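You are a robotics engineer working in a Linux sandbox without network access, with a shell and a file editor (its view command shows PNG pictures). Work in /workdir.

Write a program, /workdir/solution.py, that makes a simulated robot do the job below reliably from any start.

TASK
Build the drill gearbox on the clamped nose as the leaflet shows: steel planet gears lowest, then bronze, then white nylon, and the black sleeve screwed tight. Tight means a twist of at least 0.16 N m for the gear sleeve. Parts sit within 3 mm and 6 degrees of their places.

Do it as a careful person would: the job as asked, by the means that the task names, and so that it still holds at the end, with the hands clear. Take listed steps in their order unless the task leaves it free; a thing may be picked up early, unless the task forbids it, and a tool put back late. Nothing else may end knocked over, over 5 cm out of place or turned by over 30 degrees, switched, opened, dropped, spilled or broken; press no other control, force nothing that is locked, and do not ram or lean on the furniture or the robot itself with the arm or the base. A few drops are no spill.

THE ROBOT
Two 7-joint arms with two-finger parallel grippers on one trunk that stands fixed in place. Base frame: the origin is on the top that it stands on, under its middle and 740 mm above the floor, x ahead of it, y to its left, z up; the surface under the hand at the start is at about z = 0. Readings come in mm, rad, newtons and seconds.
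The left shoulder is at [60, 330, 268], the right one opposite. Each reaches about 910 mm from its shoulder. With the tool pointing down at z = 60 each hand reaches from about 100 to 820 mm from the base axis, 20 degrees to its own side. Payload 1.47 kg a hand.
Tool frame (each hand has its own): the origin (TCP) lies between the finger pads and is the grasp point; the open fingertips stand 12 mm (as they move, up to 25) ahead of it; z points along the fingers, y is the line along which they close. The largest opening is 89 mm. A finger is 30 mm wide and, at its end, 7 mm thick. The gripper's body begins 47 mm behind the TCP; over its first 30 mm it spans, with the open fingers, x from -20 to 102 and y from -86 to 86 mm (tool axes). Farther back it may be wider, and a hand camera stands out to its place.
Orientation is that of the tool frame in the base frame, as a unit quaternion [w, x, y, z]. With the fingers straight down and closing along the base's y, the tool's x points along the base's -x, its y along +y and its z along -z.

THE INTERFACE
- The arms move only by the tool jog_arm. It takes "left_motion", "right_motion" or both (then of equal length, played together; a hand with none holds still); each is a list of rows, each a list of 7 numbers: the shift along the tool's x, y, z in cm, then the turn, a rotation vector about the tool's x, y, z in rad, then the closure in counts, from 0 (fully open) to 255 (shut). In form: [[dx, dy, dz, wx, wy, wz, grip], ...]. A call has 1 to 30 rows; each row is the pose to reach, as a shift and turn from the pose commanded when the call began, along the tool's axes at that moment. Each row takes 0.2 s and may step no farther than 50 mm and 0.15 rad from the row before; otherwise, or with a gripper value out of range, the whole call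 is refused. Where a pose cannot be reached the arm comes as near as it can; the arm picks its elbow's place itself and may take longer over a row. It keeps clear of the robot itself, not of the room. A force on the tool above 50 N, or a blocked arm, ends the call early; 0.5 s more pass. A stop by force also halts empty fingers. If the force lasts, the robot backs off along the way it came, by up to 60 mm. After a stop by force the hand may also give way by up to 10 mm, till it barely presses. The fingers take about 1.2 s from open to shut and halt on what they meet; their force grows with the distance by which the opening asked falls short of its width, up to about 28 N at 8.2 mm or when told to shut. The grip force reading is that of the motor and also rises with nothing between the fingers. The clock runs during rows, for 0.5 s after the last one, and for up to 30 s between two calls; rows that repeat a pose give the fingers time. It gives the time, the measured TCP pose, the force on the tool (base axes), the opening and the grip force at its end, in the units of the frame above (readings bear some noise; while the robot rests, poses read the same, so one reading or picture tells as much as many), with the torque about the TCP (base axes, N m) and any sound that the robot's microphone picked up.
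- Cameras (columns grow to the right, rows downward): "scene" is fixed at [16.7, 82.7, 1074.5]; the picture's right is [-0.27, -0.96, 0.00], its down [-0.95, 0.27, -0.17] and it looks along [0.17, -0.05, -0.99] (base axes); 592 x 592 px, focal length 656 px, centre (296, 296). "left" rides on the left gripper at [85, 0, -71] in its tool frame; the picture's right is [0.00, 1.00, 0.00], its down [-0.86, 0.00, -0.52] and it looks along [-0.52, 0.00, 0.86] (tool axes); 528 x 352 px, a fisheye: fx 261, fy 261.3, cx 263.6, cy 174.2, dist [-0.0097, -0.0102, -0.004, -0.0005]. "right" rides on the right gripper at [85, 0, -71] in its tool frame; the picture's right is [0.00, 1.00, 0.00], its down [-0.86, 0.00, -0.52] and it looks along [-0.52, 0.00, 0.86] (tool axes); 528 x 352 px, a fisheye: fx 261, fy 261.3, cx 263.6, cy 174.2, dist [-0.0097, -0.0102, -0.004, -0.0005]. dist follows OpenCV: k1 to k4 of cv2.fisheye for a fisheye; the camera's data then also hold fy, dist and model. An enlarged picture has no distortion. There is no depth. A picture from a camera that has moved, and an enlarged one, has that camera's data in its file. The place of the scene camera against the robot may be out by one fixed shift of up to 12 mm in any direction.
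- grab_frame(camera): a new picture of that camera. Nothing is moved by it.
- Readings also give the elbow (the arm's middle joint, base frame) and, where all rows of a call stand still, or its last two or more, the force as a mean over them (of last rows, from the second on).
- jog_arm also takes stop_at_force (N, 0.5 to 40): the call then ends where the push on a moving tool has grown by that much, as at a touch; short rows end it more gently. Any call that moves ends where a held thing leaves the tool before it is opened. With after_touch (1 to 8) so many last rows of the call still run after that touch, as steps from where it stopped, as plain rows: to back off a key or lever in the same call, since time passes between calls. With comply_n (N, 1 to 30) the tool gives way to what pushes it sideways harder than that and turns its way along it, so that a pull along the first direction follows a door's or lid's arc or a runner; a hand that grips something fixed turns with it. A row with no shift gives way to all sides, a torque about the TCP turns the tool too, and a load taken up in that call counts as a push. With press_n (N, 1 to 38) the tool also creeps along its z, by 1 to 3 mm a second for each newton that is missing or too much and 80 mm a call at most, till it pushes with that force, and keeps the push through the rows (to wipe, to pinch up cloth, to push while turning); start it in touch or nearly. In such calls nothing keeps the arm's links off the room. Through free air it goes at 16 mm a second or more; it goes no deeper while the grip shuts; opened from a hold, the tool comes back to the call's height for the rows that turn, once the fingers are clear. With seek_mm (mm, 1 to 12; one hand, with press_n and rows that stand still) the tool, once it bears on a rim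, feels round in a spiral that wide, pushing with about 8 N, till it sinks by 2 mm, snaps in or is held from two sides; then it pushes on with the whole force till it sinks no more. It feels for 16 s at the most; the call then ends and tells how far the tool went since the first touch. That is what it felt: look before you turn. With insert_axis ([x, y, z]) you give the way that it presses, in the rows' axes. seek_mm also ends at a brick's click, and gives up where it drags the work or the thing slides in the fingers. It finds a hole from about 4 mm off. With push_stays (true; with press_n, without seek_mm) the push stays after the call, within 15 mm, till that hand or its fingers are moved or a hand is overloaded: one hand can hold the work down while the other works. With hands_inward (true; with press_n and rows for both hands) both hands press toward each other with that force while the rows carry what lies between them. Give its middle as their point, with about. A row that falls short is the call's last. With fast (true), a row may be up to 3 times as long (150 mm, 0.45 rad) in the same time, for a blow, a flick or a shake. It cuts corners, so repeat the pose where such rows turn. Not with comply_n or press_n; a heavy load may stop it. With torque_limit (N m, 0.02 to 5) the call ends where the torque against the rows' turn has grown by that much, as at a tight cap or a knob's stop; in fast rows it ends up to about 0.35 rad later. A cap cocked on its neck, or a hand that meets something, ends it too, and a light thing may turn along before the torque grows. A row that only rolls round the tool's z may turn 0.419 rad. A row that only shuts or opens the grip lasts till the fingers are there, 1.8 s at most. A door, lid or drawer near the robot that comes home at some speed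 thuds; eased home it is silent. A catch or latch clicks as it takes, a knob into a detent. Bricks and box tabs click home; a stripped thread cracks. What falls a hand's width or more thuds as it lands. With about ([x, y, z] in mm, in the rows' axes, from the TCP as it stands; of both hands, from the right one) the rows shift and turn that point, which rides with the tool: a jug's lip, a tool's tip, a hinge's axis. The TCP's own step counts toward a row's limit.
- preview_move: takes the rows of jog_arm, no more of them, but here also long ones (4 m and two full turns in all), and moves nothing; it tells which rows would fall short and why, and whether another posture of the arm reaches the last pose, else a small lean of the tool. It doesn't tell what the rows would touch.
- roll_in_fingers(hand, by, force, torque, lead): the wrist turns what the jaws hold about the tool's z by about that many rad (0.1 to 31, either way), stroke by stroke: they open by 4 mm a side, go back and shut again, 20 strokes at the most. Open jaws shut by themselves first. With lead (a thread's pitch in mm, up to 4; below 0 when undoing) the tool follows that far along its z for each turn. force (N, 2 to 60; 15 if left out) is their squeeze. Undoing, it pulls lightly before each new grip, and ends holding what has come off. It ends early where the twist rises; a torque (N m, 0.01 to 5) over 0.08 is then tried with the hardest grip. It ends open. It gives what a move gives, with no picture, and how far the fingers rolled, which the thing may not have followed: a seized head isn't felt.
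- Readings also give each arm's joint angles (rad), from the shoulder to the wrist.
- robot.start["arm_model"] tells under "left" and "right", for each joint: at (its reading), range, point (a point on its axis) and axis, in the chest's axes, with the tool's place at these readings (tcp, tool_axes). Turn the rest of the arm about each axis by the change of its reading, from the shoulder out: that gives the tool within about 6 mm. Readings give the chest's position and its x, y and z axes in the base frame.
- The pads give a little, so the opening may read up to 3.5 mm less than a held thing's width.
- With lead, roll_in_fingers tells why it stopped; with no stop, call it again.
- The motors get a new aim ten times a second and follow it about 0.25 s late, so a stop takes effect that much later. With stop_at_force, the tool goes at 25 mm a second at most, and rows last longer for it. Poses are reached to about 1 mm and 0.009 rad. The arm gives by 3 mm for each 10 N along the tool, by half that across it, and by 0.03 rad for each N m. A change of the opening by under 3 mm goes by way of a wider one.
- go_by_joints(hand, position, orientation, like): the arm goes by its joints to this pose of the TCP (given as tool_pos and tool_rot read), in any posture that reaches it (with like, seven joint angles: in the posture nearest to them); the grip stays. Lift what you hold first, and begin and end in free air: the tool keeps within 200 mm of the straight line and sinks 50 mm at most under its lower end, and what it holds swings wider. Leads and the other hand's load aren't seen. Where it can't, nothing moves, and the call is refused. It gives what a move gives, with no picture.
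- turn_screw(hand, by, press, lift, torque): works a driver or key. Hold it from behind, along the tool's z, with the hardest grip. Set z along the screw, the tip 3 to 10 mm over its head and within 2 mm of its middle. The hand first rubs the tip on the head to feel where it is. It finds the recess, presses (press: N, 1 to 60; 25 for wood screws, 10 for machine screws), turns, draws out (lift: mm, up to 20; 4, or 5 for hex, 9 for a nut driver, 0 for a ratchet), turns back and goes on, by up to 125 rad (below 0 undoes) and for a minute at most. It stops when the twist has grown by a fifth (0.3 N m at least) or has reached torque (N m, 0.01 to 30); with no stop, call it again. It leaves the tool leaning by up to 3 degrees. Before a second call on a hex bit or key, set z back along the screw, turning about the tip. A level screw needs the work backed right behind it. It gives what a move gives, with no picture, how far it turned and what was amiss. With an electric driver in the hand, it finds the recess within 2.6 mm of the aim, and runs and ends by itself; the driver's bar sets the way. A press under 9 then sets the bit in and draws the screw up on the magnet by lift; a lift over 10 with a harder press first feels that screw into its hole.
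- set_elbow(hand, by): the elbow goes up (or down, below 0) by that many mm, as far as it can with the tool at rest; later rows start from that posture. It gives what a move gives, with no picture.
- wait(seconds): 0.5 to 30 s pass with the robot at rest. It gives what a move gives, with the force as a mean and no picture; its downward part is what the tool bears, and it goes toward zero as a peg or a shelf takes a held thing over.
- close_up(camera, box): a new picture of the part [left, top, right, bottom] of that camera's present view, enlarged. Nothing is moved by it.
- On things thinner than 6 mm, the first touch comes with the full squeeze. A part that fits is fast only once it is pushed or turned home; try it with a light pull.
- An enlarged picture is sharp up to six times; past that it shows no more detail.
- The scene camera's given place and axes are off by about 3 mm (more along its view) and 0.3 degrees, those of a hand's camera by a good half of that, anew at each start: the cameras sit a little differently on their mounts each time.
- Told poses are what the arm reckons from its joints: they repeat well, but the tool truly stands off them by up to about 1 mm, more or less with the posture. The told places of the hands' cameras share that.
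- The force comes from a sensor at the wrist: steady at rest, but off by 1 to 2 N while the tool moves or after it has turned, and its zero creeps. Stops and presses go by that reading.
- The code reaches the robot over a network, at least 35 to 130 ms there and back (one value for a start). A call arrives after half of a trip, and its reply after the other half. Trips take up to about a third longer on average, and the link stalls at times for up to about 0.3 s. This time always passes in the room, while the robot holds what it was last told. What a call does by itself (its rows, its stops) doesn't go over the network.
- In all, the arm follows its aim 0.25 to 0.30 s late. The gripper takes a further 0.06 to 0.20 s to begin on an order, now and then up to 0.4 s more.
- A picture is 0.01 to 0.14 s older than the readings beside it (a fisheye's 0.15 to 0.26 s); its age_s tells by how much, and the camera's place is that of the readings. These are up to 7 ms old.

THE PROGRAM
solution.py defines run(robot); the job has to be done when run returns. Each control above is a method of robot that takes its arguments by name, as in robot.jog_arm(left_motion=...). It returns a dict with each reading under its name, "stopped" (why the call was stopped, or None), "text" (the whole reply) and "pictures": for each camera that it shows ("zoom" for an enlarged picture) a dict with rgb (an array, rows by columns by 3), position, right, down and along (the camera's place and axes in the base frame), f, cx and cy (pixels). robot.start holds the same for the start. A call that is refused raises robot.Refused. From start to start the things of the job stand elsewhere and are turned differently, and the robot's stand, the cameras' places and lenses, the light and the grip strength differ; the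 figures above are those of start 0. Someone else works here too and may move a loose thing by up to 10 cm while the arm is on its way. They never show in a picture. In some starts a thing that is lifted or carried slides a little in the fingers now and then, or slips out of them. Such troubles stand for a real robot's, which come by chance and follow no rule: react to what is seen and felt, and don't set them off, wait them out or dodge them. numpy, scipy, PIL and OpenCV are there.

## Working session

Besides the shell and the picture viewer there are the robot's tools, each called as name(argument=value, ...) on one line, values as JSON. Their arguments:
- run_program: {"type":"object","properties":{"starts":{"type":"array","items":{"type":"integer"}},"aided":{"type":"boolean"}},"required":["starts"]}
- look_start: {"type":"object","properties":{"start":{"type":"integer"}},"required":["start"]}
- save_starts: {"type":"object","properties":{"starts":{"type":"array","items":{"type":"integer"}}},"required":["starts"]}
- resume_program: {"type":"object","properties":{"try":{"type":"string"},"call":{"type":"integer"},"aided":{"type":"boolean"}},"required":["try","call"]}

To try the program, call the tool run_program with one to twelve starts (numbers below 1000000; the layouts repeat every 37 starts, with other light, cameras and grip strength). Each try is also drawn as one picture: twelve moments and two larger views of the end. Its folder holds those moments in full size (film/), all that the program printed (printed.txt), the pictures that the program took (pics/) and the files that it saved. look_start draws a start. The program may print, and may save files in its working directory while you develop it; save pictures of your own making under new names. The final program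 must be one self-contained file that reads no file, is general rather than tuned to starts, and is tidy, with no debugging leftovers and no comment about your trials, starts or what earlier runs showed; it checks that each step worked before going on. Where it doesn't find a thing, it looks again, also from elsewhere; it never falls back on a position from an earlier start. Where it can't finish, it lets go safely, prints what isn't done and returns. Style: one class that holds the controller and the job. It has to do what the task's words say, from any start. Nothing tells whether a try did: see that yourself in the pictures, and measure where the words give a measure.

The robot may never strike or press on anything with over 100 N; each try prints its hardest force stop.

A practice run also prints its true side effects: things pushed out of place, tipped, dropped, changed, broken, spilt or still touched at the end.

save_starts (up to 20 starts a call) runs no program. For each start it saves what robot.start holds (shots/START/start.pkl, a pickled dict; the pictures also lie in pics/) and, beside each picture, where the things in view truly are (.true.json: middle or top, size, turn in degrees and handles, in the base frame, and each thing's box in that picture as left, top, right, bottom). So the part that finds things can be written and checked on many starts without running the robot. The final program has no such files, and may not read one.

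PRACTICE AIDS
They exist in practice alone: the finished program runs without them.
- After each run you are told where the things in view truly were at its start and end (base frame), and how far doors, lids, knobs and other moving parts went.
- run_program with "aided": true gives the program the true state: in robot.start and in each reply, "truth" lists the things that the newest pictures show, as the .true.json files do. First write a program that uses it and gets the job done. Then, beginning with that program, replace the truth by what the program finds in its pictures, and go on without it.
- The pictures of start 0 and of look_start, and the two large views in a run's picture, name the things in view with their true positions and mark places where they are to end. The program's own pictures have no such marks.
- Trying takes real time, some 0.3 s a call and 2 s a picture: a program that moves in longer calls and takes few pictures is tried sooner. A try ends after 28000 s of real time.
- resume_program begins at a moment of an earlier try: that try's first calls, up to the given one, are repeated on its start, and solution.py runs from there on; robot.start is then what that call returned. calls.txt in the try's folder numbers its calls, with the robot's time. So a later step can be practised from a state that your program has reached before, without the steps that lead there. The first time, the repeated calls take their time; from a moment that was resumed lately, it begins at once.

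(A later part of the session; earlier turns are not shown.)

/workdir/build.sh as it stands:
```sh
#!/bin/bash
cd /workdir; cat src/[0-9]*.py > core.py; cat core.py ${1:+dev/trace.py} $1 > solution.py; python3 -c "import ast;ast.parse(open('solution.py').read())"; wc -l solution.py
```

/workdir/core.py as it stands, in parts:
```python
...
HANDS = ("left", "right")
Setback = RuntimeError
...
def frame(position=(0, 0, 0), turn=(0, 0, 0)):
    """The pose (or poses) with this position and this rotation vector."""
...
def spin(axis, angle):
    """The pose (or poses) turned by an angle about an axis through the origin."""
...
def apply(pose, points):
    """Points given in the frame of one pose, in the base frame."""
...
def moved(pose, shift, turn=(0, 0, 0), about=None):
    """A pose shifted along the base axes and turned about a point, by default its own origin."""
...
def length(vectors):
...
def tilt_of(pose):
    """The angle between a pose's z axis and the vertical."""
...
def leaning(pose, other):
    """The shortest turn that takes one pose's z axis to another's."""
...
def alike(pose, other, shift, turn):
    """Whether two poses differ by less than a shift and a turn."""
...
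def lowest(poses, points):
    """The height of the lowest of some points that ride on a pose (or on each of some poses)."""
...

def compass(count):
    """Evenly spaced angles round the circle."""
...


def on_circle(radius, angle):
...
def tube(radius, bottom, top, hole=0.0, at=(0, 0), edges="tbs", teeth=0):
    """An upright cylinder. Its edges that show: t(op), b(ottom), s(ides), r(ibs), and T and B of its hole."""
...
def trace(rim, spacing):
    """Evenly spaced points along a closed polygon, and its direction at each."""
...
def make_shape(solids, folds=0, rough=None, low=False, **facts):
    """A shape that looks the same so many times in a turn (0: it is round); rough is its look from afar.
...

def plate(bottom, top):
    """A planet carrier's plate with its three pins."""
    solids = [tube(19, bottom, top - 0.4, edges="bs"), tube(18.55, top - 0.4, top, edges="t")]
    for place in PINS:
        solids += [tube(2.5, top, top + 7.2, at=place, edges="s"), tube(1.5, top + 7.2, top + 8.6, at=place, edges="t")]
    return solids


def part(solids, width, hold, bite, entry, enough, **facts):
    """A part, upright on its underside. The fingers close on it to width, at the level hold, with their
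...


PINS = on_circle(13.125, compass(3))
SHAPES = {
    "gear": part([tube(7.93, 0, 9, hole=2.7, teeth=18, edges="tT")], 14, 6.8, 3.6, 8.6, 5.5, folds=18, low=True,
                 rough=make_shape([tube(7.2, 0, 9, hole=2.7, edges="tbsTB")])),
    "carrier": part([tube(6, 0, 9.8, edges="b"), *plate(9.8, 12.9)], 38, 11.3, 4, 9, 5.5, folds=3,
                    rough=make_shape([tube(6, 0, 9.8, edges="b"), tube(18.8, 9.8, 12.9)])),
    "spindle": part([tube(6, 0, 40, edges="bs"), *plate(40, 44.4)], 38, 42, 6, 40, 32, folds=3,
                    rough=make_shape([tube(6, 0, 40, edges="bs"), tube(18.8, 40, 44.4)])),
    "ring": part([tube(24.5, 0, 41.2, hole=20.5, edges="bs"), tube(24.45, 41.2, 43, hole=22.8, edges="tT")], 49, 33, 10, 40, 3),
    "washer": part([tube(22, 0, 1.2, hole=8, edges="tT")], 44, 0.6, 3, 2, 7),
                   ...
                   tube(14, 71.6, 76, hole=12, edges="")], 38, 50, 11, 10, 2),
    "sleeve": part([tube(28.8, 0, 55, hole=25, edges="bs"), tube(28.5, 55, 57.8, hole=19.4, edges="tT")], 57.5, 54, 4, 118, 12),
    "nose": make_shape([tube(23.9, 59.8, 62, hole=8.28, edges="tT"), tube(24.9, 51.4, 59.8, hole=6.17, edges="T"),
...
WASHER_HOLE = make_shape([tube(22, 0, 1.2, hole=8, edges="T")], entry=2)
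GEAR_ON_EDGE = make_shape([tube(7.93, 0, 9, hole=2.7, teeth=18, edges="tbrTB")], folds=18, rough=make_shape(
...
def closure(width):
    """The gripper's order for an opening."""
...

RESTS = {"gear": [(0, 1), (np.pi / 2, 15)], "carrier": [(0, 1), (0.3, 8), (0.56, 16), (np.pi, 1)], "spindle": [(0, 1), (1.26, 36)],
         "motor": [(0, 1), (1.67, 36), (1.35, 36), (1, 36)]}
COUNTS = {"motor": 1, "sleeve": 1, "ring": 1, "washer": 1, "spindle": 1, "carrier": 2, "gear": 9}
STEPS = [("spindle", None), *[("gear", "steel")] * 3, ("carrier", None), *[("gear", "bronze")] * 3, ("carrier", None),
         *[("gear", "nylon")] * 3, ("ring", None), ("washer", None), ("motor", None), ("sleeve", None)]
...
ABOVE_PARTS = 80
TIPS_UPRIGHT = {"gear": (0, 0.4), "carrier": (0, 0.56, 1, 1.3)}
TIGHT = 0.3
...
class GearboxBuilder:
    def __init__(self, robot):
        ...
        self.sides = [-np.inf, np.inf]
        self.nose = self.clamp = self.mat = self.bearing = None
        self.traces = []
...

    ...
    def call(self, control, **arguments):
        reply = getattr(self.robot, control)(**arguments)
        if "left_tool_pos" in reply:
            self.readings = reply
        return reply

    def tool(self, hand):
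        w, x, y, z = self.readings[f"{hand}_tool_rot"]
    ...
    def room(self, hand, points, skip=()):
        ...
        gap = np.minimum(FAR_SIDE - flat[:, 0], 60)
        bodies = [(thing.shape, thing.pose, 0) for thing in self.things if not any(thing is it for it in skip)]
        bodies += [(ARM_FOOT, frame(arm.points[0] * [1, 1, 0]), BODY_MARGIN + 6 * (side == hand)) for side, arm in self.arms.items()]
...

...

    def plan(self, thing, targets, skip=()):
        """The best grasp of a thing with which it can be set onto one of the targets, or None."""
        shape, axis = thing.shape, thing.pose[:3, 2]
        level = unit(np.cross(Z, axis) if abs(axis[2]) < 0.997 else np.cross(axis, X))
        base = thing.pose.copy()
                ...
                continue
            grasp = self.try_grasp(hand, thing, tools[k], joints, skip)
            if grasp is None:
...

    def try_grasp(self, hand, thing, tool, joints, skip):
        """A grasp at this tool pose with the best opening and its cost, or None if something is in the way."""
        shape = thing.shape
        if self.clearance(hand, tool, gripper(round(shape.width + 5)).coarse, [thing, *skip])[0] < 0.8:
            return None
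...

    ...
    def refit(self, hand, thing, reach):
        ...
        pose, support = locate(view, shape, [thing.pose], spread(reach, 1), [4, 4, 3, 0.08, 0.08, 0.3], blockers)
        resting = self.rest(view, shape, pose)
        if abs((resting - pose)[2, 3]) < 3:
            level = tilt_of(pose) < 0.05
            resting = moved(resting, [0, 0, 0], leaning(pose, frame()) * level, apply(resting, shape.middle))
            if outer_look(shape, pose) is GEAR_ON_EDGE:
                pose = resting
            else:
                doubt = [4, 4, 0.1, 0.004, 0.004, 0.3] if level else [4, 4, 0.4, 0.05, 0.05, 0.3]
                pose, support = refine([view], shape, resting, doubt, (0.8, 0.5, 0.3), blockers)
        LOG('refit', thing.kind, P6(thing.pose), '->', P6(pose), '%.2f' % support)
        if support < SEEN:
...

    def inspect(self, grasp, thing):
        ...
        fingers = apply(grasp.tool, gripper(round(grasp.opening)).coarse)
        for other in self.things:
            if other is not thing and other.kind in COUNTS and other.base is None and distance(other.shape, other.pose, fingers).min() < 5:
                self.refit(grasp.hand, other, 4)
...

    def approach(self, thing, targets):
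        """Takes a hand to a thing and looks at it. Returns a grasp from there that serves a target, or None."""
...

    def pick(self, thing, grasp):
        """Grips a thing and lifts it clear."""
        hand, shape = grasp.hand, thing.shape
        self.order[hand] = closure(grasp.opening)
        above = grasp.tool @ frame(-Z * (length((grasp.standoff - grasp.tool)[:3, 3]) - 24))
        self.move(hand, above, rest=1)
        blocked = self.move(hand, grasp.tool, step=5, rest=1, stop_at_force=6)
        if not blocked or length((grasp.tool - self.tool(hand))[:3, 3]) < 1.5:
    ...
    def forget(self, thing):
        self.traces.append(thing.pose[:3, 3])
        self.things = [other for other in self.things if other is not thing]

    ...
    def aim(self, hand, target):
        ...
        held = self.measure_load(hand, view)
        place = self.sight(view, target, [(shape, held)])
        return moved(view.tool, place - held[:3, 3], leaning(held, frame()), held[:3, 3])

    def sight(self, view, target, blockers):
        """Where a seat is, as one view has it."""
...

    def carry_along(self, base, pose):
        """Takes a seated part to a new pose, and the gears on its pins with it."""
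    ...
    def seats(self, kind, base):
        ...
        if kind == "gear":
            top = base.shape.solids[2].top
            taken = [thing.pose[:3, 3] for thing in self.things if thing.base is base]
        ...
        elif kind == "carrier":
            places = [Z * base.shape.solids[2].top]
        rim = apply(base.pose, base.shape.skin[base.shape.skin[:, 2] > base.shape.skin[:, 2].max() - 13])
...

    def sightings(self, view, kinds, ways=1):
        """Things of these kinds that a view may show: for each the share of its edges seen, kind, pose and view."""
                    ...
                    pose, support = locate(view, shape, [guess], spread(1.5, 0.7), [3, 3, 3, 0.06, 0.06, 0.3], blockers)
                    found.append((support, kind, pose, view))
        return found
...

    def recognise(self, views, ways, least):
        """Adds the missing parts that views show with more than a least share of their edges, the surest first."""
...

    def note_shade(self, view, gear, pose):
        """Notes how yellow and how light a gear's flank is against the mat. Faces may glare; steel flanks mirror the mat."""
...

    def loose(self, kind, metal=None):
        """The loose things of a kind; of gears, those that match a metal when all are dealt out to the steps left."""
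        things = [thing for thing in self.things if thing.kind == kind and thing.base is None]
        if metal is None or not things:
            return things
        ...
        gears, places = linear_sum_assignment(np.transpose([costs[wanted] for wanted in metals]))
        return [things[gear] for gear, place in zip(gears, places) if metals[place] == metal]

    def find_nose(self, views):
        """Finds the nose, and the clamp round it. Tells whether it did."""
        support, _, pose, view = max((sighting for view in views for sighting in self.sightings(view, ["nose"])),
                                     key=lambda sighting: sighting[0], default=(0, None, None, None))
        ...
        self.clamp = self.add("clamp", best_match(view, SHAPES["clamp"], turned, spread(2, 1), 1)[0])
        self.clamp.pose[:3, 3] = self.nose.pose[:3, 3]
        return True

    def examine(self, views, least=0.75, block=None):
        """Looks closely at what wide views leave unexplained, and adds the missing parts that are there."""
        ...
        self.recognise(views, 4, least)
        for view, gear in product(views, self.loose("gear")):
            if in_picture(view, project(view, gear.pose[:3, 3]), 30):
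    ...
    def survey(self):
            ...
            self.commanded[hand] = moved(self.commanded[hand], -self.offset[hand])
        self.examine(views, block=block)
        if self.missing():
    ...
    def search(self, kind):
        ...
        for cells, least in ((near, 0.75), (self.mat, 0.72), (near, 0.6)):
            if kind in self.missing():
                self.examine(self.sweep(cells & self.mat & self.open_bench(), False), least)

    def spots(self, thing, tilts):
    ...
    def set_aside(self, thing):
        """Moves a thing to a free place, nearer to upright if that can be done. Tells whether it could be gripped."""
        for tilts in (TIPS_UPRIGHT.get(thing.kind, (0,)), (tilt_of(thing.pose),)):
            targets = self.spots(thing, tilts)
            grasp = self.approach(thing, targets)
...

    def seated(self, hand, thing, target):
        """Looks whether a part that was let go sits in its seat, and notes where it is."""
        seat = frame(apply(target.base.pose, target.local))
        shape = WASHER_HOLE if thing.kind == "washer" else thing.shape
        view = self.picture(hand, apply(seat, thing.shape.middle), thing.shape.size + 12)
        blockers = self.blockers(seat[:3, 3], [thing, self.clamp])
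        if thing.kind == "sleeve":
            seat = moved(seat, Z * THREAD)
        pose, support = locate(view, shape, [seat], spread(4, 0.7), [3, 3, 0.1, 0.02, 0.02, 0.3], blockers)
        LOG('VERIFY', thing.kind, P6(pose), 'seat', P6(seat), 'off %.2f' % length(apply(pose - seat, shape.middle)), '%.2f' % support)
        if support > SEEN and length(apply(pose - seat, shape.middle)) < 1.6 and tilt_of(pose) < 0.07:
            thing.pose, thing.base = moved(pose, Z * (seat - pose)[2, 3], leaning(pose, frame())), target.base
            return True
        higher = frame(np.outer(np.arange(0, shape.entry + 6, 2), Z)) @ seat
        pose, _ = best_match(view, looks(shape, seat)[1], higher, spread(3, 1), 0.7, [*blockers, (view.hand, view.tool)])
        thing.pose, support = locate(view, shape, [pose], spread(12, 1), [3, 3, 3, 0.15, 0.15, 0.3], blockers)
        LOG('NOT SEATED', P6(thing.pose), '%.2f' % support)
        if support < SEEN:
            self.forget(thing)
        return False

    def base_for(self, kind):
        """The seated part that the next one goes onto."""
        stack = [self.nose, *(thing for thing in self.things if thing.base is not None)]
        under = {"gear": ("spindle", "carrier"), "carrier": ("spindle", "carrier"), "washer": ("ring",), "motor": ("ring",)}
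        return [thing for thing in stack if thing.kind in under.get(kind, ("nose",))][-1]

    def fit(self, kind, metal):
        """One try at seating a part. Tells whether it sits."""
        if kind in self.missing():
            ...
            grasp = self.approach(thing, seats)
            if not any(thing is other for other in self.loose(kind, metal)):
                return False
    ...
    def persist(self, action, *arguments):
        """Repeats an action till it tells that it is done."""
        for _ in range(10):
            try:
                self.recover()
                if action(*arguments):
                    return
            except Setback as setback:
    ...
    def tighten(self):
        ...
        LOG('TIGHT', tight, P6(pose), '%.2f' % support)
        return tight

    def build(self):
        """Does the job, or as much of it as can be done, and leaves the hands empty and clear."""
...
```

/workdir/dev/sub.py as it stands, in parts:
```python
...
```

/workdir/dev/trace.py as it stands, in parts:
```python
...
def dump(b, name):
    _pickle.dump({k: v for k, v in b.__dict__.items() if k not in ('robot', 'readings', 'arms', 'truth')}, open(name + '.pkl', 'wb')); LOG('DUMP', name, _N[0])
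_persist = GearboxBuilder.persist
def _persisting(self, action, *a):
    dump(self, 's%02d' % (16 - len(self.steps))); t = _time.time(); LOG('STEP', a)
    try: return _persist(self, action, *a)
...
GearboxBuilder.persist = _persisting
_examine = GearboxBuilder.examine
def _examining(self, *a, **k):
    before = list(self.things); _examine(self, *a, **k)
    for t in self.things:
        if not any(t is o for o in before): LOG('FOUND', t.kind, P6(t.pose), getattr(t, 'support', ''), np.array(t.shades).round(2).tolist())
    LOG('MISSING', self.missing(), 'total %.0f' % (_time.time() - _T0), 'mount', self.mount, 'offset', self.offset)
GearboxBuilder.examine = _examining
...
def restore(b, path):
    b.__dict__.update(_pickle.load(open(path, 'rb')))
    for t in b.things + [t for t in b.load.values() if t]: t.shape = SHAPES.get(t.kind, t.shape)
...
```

```bash
cd /workdir && PYTHONPATH=dev python3 - <<'E'
from sub import *
# shapes
cut(2,"def plate(","def part(",'''def plate(bottom, top):
    """A planet carrier's plate with its three pins."""
    solids = [tube(19.17, bottom, top - 0.65), tube(18.25, top - 0.65, top, edges="")]
    for place in PINS:
        solids += [tube(2.5, top, top + 7.5, at=place, edges="ts"), tube(1.2, top + 7.5, top + 8.95, at=place, edges="t")]
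    return solids


''')
sub(2,"on_circle(13.125, compass(3))","on_circle(13.27, compass(3))")
sub(2,"tube(7.93,","tube(7.96,",5)
sub(2,'[tube(6, 0, 9.8, edges="b"), *plate(9.8, 12.9)]','[tube(6, 0, 9.6, edges="b"), *plate(9.6, 12.9)]')
sub(2,'[tube(6, 0, 9.8, edges="b"), tube(18.8, 9.8, 12.9)]','[tube(6, 0, 9.6, edges="b"), tube(19, 9.6, 12.6)]')
sub(2,'tube(18.8, 40, 44.4)','tube(19, 40, 44.1)')
sub(2,'tube(24.5, 0, 41.2, hole=20.5, edges="bs"), tube(24.45,','tube(24.65, 0, 41.2, hole=20.5, edges="bsB"), tube(24.6,')
sub(2,'hole=22.8, edges="tT")], 49','hole=22.95, edges="tT")], 49')
sub(2,'hole=25, edges="bs")','hole=25, edges="bsB")')
cut(5,"RESTS =","COUNTS =",'''RESTS = {"gear": [(0, 1), (np.pi / 2, 15)], "carrier": [(0, 1), (0.3, 8), (0.56, 16), (np.pi, 1)],
         "spindle": [(0, 1), (1.26, 36), (np.pi, 1)], "motor": [(0, 1), (1.67, 36), (1.35, 36), (1, 36), (np.pi, 1)],
         "ring": [(0, 1), (np.pi / 2, 36), (np.pi, 1)], "sleeve": [(0, 1), (np.pi / 2, 36), (np.pi, 1)]}
''')
sub(5,'"gear": (0, 0.4)','"gear": (0, 0.3, 0.55)')
# controller
sub(6,'''        reply = getattr(self.robot, control)(**arguments)
''','''        try:
            reply = getattr(self.robot, control)(**arguments)
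        except self.robot.Refused as refusal:
            self.commanded = {hand: self.tool(hand) for hand in HANDS}
            raise Setback(f"a call was refused ({refusal})") from refusal
''')
# planner
sub(7,'''    def plan(self, thing, targets, skip=()):
        """The best grasp of a thing with which it can be set onto one of the targets, or None."""
        shape, axis = thing.shape, thing.pose[:3, 2]
''','''    def plan(self, thing, targets):
        """The best grasp of a thing with which it can be set onto one of the targets, or None.

        Either face of a gear on its edge may become its top.
        """
        poses, grasps = [thing.pose], []
        if looks(thing.shape, thing.pose)[0] is GEAR_ON_EDGE:
            poses.append(thing.pose @ frame(2 * thing.shape.middle, X * np.pi))
        for thing.pose in poses:
            grasps.append(self.best_grasp(thing, targets))
        which = np.argmin([grasp.cost if grasp else np.inf for grasp in grasps])
        thing.pose = poses[which]
        return grasps[which]

    def best_grasp(self, thing, targets):
        """The grasp of a thing that costs least together with setting it onto one of the targets, or None."""
        shape, axis = thing.shape, thing.pose[:3, 2]
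''')
sub(7,"self.try_grasp(hand, thing, tools[k], joints, skip)","self.try_grasp(hand, thing, tools[k], joints)")
sub(7,"def try_grasp(self, hand, thing, tool, joints, skip):","def try_grasp(self, hand, thing, tool, joints):")
sub(7,"[thing, *skip]","[thing]",20)
cut(7,"        resting = self.rest(view, shape, pose)","        LOG('refit'",'''        resting = self.rest(view, shape, pose)
        if abs((resting - pose)[2, 3]) < 3:
            level = tilt_of(pose) < 0.05
            resting = moved(resting, [0, 0, 0], leaning(pose, frame()) * level, apply(resting, shape.middle))
            doubt = [4, 4, 0.1, 0.004, 0.004, 0.3] if level else [4, 4, 0.4, 0.05, 0.05, 0.3]
            pose, support = refine([view], looks(shape, pose)[0], resting, doubt, (0.8, 0.5, 0.3), blockers)
''')
cut(7,"    def approach(","    def pick(",'''    def look_ahead(self, grasp, thing):
        """Looks round a thing from above all parts, since things may have been moved. Tells whether any was."""
        hand = gripper(round(grasp.opening))
        rise = frame(np.outer(np.linspace(0, max(self.floor + 3 - lowest(grasp.standoff, hand.corners), 0), 5), Z)) @ grasp.standoff
        free = np.cumprod(self.clearance(grasp.hand, rise[1:], hand.coarse) > 6).sum()
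        self.travel(grasp.hand, rise[free], grasp.opening)
        before = list(self.things)
        view = self.picture(grasp.hand, apply(thing.pose, thing.shape.middle), 100)
        self.strike_off([view])
        self.recognise([view], COUNTS, 0.8)
        return [*map(id, before)] != [*map(id, self.things)]

    def approach(self, thing, targets):
        """Takes a hand to a thing and looks at it. Returns a grasp from there that serves a target, or None."""
        grasp = self.plan(thing, targets)
        for visit in range(5):
            if grasp is None:
                return None
            looked = None
            try:
                if visit or not self.look_ahead(grasp, thing):
                    self.travel(grasp.hand, grasp.standoff, grasp.opening)
                    looked = grasp
            except Setback:
                thing.failures.append((grasp.hand, grasp.tool))
                raise
            if not among(thing, self.things) or looked and not self.inspect(looked, thing):
                self.forget(thing)
                raise Setback(f"the {thing.kind} isn't where it was")
            grasp = self.plan(thing, targets)
            if grasp and looked and grasp.hand == looked.hand and (visit > 2 or alike(looked.standoff, grasp.standoff, 25, 0.3)):
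                return grasp
        raise Setback(f"the {thing.kind} looks different each time")

''')
sub(7,'''        self.order[hand] = closure(grasp.opening)
        above =''','''        self.order[hand] = closure(grasp.opening)
        if not alike(self.tool(hand), grasp.standoff, 6, 0.06):
            self.go(hand, grasp.standoff)
        above =''')
cut(7,"    def sight(","    def carry_along",'''    def sight(self, view, base, blockers):
        """Corrects the pose of a seated part from a view. Tells whether it was made out."""
        gears = [thing for thing in self.things if thing.base is base and thing.kind == "gear"]
        shape, guesses = base.shape, [base.pose]
        if shape.folds == 3:
            top = plate_top(shape)
            pins = [PINS[length(apply(base.pose, PINS + Z * top) - gear.pose[:3, 3]).argmin()] for gear in gears]
            shape = make_shape([*shape.solids, *(tube(7.5, top, top + 9, hole=2.7, at=pin, edges="T") for pin in pins)])
            guesses = base.pose @ spin(Z, np.arange(-0.3, 0.31, 0.03))
        blockers = blockers + self.blockers(base.pose[:3, 3], [base, self.clamp, *gears])
        pose, support = locate(view, shape, guesses, spread(3, 0.6), [1.5, 1.5, 0.1, 0.003, 0.003, 0.3], blockers)
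        LOG('sight', base.kind, P6(pose), '%.2f' % support)
        if support > SEEN:
            self.carry_along(base, moved(pose, Z * (base.pose - pose)[2, 3], leaning(pose, frame())))
        return support > SEEN

''')
sub(7,"        place = self.sight(view, target, [(shape, held)])\n        return moved(view.tool, place - held[:3, 3]","        self.sight(view, target.base, [(shape, held)])\n        return moved(view.tool, apply(target.base.pose, target.local) - held[:3, 3]")
sub(7,"top = base.shape.solids[2].top","top = plate_top(base.shape)")
sub(7,"Z * base.shape.solids[2].top","Z * plate_top(base.shape)")
sub(2,"def part(",'''def plate_top(shape):
    """The level on which the gears of a spindle or a carrier lie."""
    return shape.solids[2].top


def part(''')
sub(1,"def compass(",'''def among(thing, things):
    return any(thing is other for other in things)


def compass(''')
sub(6,"not any(thing is it for it in skip)","not among(thing, skip)",2)
sub(9,"not any(thing is other for other in self.loose(kind, metal))","not among(thing, self.loose(kind, metal))")
# survey
cut(8,"    def recognise(","    def note_shade",'''    def recognise(self, views, kinds, least, ways=9):
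        """Adds the parts that views show with more than a least share of their edges, the surest first.
        Returns the other sightings that may be true."""
        found, doubtful = [sighting for view in views if kinds for sighting in self.sightings(view, kinds, ways)], []
        for sighting in sorted(found, key=lambda sighting: -sighting.support - SHAPES[sighting.kind].size / 150):
            sighting.pose = self.rest(sighting.view, SHAPES[sighting.kind], sighting.pose)
            if sighting.support > 0.5 and self.is_new(sighting):
                if sighting.support > least + 0.08 * (sighting.kind not in self.missing()):
                    self.add(sighting.kind, sighting.pose)
                    LOG('FOUND', sighting.kind, P6(sighting.pose), '%.2f' % sighting.support, least, sighting.view.n)
                else:
                    doubtful.append(sighting)
        return doubtful

    def is_new(self, sighting):
        """Whether a sighting is in plain view, in a place where no known thing is."""
        shape, pose = SHAPES[sighting.kind], sighting.pose
        points = apply(pose, shape.skin)
        twin = any(other is shape and length(apply(pose - place, shape.middle)) < 11 for other, place in self.blockers(pose[:3, 3]))
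        return not twin and (self.room("left", points) < -2).mean() < 0.08 and self.shows(sighting.view, points, self.things, 0).mean() > 0.45

    def confirm(self, sightings):
        """Looks from near by at doubtful sightings of missing parts, and adds what is there."""
        visited = []
        for sighting in sightings:
            middle = apply(sighting.pose, SHAPES[sighting.kind].middle)
            if len(visited) < 5 and sighting.kind in self.missing() and all(length(middle - at) > 20 for at in visited) and self.is_new(sighting):
                visited.append(middle)
                LOG('CONFIRM', sighting.kind, P6(sighting.pose), '%.2f' % sighting.support, sighting.view.n)
                view = self.look(middle, SHAPES[sighting.kind].size + 30, 230, 0.5)
                self.recognise([view] if view else [], self.missing(), 0.65)

    def strike_off(self, views):
        """Forgets the loose things in whose place a view shows a bare surface."""
        for view, thing in product(views, self.loose()):
            points = apply(thing.pose, thing.shape.skin)
            seen = self.shows(view, points, [other for other in self.things if other is not thing], 2)
            if seen.mean() > 0.6 and busy_at(view, points[seen]).mean() < 0.1:
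                LOG('GONE', thing.kind, P6(thing.pose), view.n)
                self.forget(thing)

''')
sub(8,'found.append((support, kind, pose, view))','found.append(SimpleNamespace(support=support, kind=kind, pose=pose, view=view))')
sub(8,"def sightings(self, view, kinds, ways=1):","def sightings(self, view, kinds, ways):")
cut(8,"    def loose(","        if metal is None",'''    def loose(self, kind=None, metal=None):
        """The loose parts, or those of a kind; of gears, those that match a metal when all are dealt out to the steps left."""
        things = [thing for thing in self.things if thing.kind in ([kind] if kind else COUNTS) and thing.base is None]
''')
sub(8,"if metals[place] == metal]","if metals[place] == metal and costs[metal][gear] < 0.4]")
cut(8,"        support, _, pose, view = max((sighting","        self.clamp.pose[:3",'''        found = [sighting for view in views for sighting in self.sightings(view, ["nose"], 1) if sighting.support > 0.6]
        if not found:
            return False
        best = max(found, key=lambda sighting: sighting.support)
        self.nose = self.add("nose", frame(self.rest(best.view, SHAPES["nose"], best.pose)[:3, 3] * [1, 1, 0]))
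        turned = self.nose.pose @ spin(Z, compass(72) / 2)
        self.clamp = self.add("clamp", best_match(best.view, SHAPES["clamp"], turned, spread(2, 1), 1)[0])
''')
cut(8,"    def examine(","        for view, gear in product",'''    def find_block(self, views, middle):
        """Finds the wooden block about the pose of its middle, which may be half a turn out."""
        shape, shifts = SHAPES["block"], spread(45, 3)
        poses = middle @ spin(Z, np.add.outer([0, np.pi], np.arange(-0.1, 0.11, 0.025)).ravel()) @ frame(Y * 40)
        views = [view for view in views if in_picture(view, project(view, apply(poses[0], shape.skin))).mean() > 0.3]
        scores = np.array([sum(scan(view, shape, pose, shifts, 2) for view in views) for pose in poses])
        which, where = np.unravel_index(scores.argmax(), scores.shape)
        pose, support = refine(views, shape, moved(poses[which], shifts[where]), [4, 4, 0.1, 0.001, 0.001, 0.05], (5, 3, 2.5))
        LOG('FOUND block', P6(pose), '%.2f' % support)
        self.add("block", pose)

    def examine(self, views):
        """Adds the missing parts that close views show, and notes the gears' shades."""
        self.recognise(views, self.missing(), 0.85, 1)
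        self.confirm(self.recognise(views, self.missing(), 0.77))
''')
cut(8,"        self.examine(views, block=block)",None,'''        closer = self.sweep(self.unexplained(views), True)
        self.find_block(views + closer, block)
        self.examine(closer)
        if self.missing():
            self.look_again(views + self.sweep(self.open_bench() & self.mat & ~self.chart(views)[0], False))

    def look_again(self, views):
        """Looks closely, from a new side, at what wide views leave unexplained."""
        self.bearing += 2.4
        self.strike_off(views)
        self.examine(self.sweep(self.unexplained(views), True, self.bearing))

    def search(self, kind, metal):
        """Looks for missing parts of a kind: about the places where things last were, then all over the mat."""
        near = np.any([length(BENCH - place * [1, 1, 0]) < 135 for place in self.traces[-3:]] or [~self.mat], 0)
        for cells in (near, self.mat):
            if kind in self.missing() or not self.loose(kind, metal):
                self.look_again(self.sweep(cells & self.mat & self.open_bench(), False))
''')
sub(6,"self.nose = self.clamp = self.mat = self.bearing = None","self.nose = self.clamp = self.mat = None\n        self.bearing = 0")
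sub(9,"        if kind in self.missing():\n            self.search(kind)\n","        self.search(kind, metal)\n")
sub(7,'''        self.traces.append(thing.pose[:3, 3])
        self.things =''','''        self.traces += [thing.pose[:3, 3]] * among(thing, self.things)
        self.things =''')
sub(7,'''        for other in self.things:
            if other is not thing and other.kind in COUNTS and other.base is None and distance''','''        for other in self.loose():
            if other is not thing and distance''')
# job
sub(9,"        for tilts in (TIPS_UPRIGHT.get(thing.kind, (0,)), (tilt_of(thing.pose),)):\n","""        lying = [(tilt,) for tilt, _ in RESTS.get(thing.kind, [])[1:2] if tilt_of(thing.pose) > 2 > tilt > 1]
        for tilts in (TIPS_UPRIGHT.get(thing.kind, (0,)), *lying, (tilt_of(thing.pose),)):
""")
sub(9,'''for other in self.things
                if other is not thing and other.kind in COUNTS and other.base is None and other.kind != "washer"]''','''for other in self.loose()
                if other is not thing and other.kind != "washer"]''')
cut(9,"    def seated(","    def base_for",'''    def seated(self, hand, thing, target):
        """Looks whether a part that was let go sits in its seat, and notes where it is."""
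        shape = WASHER_HOLE if thing.kind == "washer" else thing.shape
        seat = frame(apply(target.base.pose, target.local) + Z * THREAD * (thing.kind == "sleeve"))
        points = np.vstack([apply(seat, thing.shape.skin), target.landmarks])
        middle = (points.min(0) + points.max(0)) / 2
        view = self.picture(hand, middle, length(points - middle).max() + 4)
        blockers = self.blockers(seat[:3, 3], [thing, self.clamp])
        pose, support = locate(view, shape, [seat], spread(4, 0.7), [3, 3, 0.1, 0.02, 0.02, 0.3], blockers)
        if thing.kind == "gear":
            thing.pose, thing.base = seat, target.base
            self.sight(view, target.base, [])
            seat, thing.base = frame(apply(target.base.pose, target.local)), None
        LOG('VERIFY', thing.kind, P6(pose), 'seat', P6(seat), 'off %.2f' % length(apply(pose - seat, shape.middle)), '%.2f' % support)
        sits = support > SEEN and length(apply(pose - seat, shape.middle)) < 1.5 and tilt_of(pose) < 0.07
        if not sits:
            higher = frame(np.outer(np.arange(0, shape.entry + 6, 2), Z)) @ seat
            pose, _ = best_match(view, looks(shape, seat)[1], higher, spread(3, 1), 0.7, [*blockers, (view.hand, view.tool)])
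            pose, support = locate(view, shape, [pose], spread(12, 1), [3, 3, 3, 0.15, 0.15, 0.3], blockers)
            sits = support > SEEN and length(apply(pose - seat, shape.middle)) < 2 and tilt_of(pose) < 0.07
            LOG('NOT SEATED?', P6(pose), '%.2f' % support, sits)
        thing.pose = pose
        if sits:
            thing.pose, thing.base = moved(pose, Z * (seat - pose)[2, 3], leaning(pose, frame())), target.base
        elif support < SEEN:
            self.forget(thing)
        return sits

''')
sub(9,"        for _ in range(10):","        for _ in range(12):")
sub(9,"        return tight\n","        return tight and (support < SEEN or (pose - home)[2, 3] < 2)\n")
cut(9,"        self.recover()\n        for hand in HANDS:\n            self.park(hand)","\n\ndef run",'''        for action in (self.recover, *(partial(self.withdraw, hand) for hand in HANDS)):
            try:
                action()
            except Setback as setback:
                print(f"The hands aren't clear: {setback}.")
''')
sub(9,"    def build(self):",'''    def withdraw(self, hand):
        """Parks a hand. What it still holds is first lowered till it rests, and let go."""
        if self.load[hand]:
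            self.move(hand, moved(self.tool(hand), -Z * self.tool(hand)[2, 3]), step=4, stop_at_force=4)
            self.let_go(hand)
        self.park(hand)

    def build(self):''')
cut('/workdir/dev/trace.py',"_examine =","_plan =",'''_examine = GearboxBuilder.examine
def _examining(self, *a, **k):
    _examine(self, *a, **k)
    LOG('MISSING', self.missing(), 'total %.0f' % (_time.time() - _T0), 'mount', *self.mount.values(), 'offset', self.offset['left'])
GearboxBuilder.examine = _examining
''')
sub('/workdir/dev/trace.py',"if k not in ('robot', 'readings', 'arms', 'truth')}","if k not in ('robot', 'readings', 'arms', 'truth')} | {'readings': {k: v for k, v in b.readings.items() if k.startswith(('left_', 'right_', 'clock'))}}")
sub('/workdir/dev/trace.py',"    b.__dict__.update(_pickle.load(open(path, 'rb')))","    d = _pickle.load(open(path, 'rb')); d.pop('readings', 0); b.__dict__.update(d)")
sub('/workdir/dev/trace.py',"LOG('STEP', a)","LOG('STEP', a, [np.average(np.array(g.shades)[:, :2], 0, np.array(g.shades)[:, 2]).round(2).tolist() if g.shades else None for g in self.loose('gear')] if len(self.steps) == 15 else '')")
E
./build.sh dev/full.py; python3 -m pyflakes core.py 2>&1 | grep -v "LOG\|P6"; cd dev; cat > g7.py <<'E'
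from g2 import *
# replay the sight with the compound model
run='030_start8'
for name,ns in (('s01',[115]),('s02',[128]),('s03',[142,146]),('s04',[159]),('s05',[172]),('s06',[185]),('s07',[198]),('s10',[237]),('s11',[252,256,260])):
    V=load(run); b=fromdump(run,name); base=b.base_for('gear')
    if name=='s04': base.pose=moved(base.pose,[0,0,0],Z*np.radians(0))
    print(name,P6(base.pose))
    for n in ns: b.sight(V[n],base,[])
V=load('031_start26'); b=fromdump('031_start26','s00'); blk=[t for t in b.things if t.kind=='block'][0]
t=time.time(); b.find_block([v for n,v in V.items() if n<59],blk.pose@frame(-Y*40)); print(time.time()-t)
E
python3 g7.py
```

```text
1774 solution.py
python3.13: No module named pyflakes
s01 [219.32 -21.75 22.60|tilt 0.0 yaw 62.4]
sight spindle [219.80 -21.59 22.65|tilt 0.1 yaw 62.4] 0.87
s02 [219.80 -21.52 22.60|tilt 0.0 yaw 62.5]
sight spindle [219.42 -21.41 22.62|tilt 0.1 yaw 62.1] 0.88
s03 [219.57 -21.40 22.60|tilt 0.0 yaw 63.4]
sight spindle [219.65 -21.45 22.62|tilt 0.1 yaw 66.2] 0.85
sight spindle [219.25 -21.36 22.59|tilt 0.0 yaw 66.3] 0.83
s04 [219.39 -21.39 22.60|tilt 0.0 yaw 65.6]
sight spindle [219.76 -21.75 22.58|tilt 0.1 yaw 65.0] 0.67
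s05 [219.83 -22.26 67.00|tilt 0.0 yaw 73.0]
sight carrier [219.90 -22.37 67.13|tilt 0.2 yaw 75.4] 0.78
s06 [219.64 -22.13 67.00|tilt 0.0 yaw 75.6]
sight carrier [218.90 -21.25 67.07|tilt 0.2 yaw 75.5] 0.76
s07 [218.88 -21.08 67.00|tilt 0.0 yaw 76.2]
sight carrier [219.39 -21.19 67.05|tilt 0.2 yaw 75.7] 0.72
s10 [218.34 -20.96 79.90|tilt 0.0 yaw 44.5]
sight carrier [218.24 -19.84 80.01|tilt 0.1 yaw 44.4] 0.80
s11 [218.22 -19.75 79.90|tilt 0.0 yaw 45.5]
sight carrier [218.10 -20.55 79.93|tilt 0.1 yaw 45.0] 0.83
sight carrier [218.31 -20.64 79.91|tilt 0.1 yaw 45.0] 0.81
sight carrier [218.50 -22.07 79.92|tilt 0.1 yaw 44.3] 0.86
FOUND block [312.95 -182.37 0.01|tilt 0.0 yaw 3.9] 0.46
0.9026479721069336
```

```bash
cd /workdir; ls runs/030_start8 | grep -v '^v[0-9]*.pkl' | tr '\n' ' '; ls runs/030_start8/film | tr '\n' ' '; ls runs/030_start8/pics | head -5; cat runs/030_start8/printed.txt; ls runs | tail -3; cat > dev/names.py <<'E'
import ast,builtins,sys,symtable
src=open(sys.argv[1]).read(); t=ast.parse(src)
top=set(dir(builtins))
for n in t.body:
    if isinstance(n,(ast.FunctionDef,ast.ClassDef)): top.add(n.name)
    elif isinstance(n,(ast.Import,ast.ImportFrom)): top|={(a.asname or a.name) for a in n.names}
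    elif isinstance(n,ast.Assign): top|={x.id for tg in n.targets for x in ast.walk(tg) if isinstance(x,ast.Name)}
used=set()
def walk(s):
    for y in s.get_symbols():
        if y.is_global() and y.is_referenced():
            used.add(y.get_name())
            if y.get_name() not in top and y.get_name() not in('LOG','P6'): print('undefined',y.get_name(),'in',s.get_name())
    for c in s.get_children(): walk(c)
walk(symtable.symtable(src,'x','exec'))
print('unused',[n for n in top-set(dir(builtins))-used if n!='run'])
cls=[n for n in t.body if isinstance(n,ast.ClassDef)][0]
meth={n.name for n in cls.body if isinstance(n,ast.FunctionDef)}
attrs={x.attr for x in ast.walk(t) if isinstance(x,ast.Attribute) and isinstance(x.value,ast.Name) and x.value.id=='self'}
stores={x.attr for x in ast.walk(t) if isinstance(x,ast.Attribute) and isinstance(x.ctx,ast.Store)}
print('no such attr',attrs-meth-stores,'unused methods',meth-attrs-{'__init__','build'})
E
python3 dev/names.py core.py
```

```text
calls.txt film film.png log.txt pics printed.txt s00.pkl s01.pkl s02.pkl s03.pkl s04.pkl s05.pkl s06.pkl s07.pkl s08.pkl s09.pkl s10.pkl s11.pkl s12.pkl s13.pkl s14.pkl s15.pkl s16.pkl solution.py 00_0s.png 01_31s.png 02_62s.png 03_93s.png 04_128s.png 05_193s.png 06_233s.png 07_295s.png 08_378s.png 09_471s.png 10_581s.png 11_756s.png 000_left.json
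000_left.png
000_right.json
000_right.png
000_scene.json
Trying again: there is no free way for the hand.
The gearbox is built and its sleeve is tight.
031_start26
031_start3
031_start7
unused []
no such attr set() unused methods set()
```

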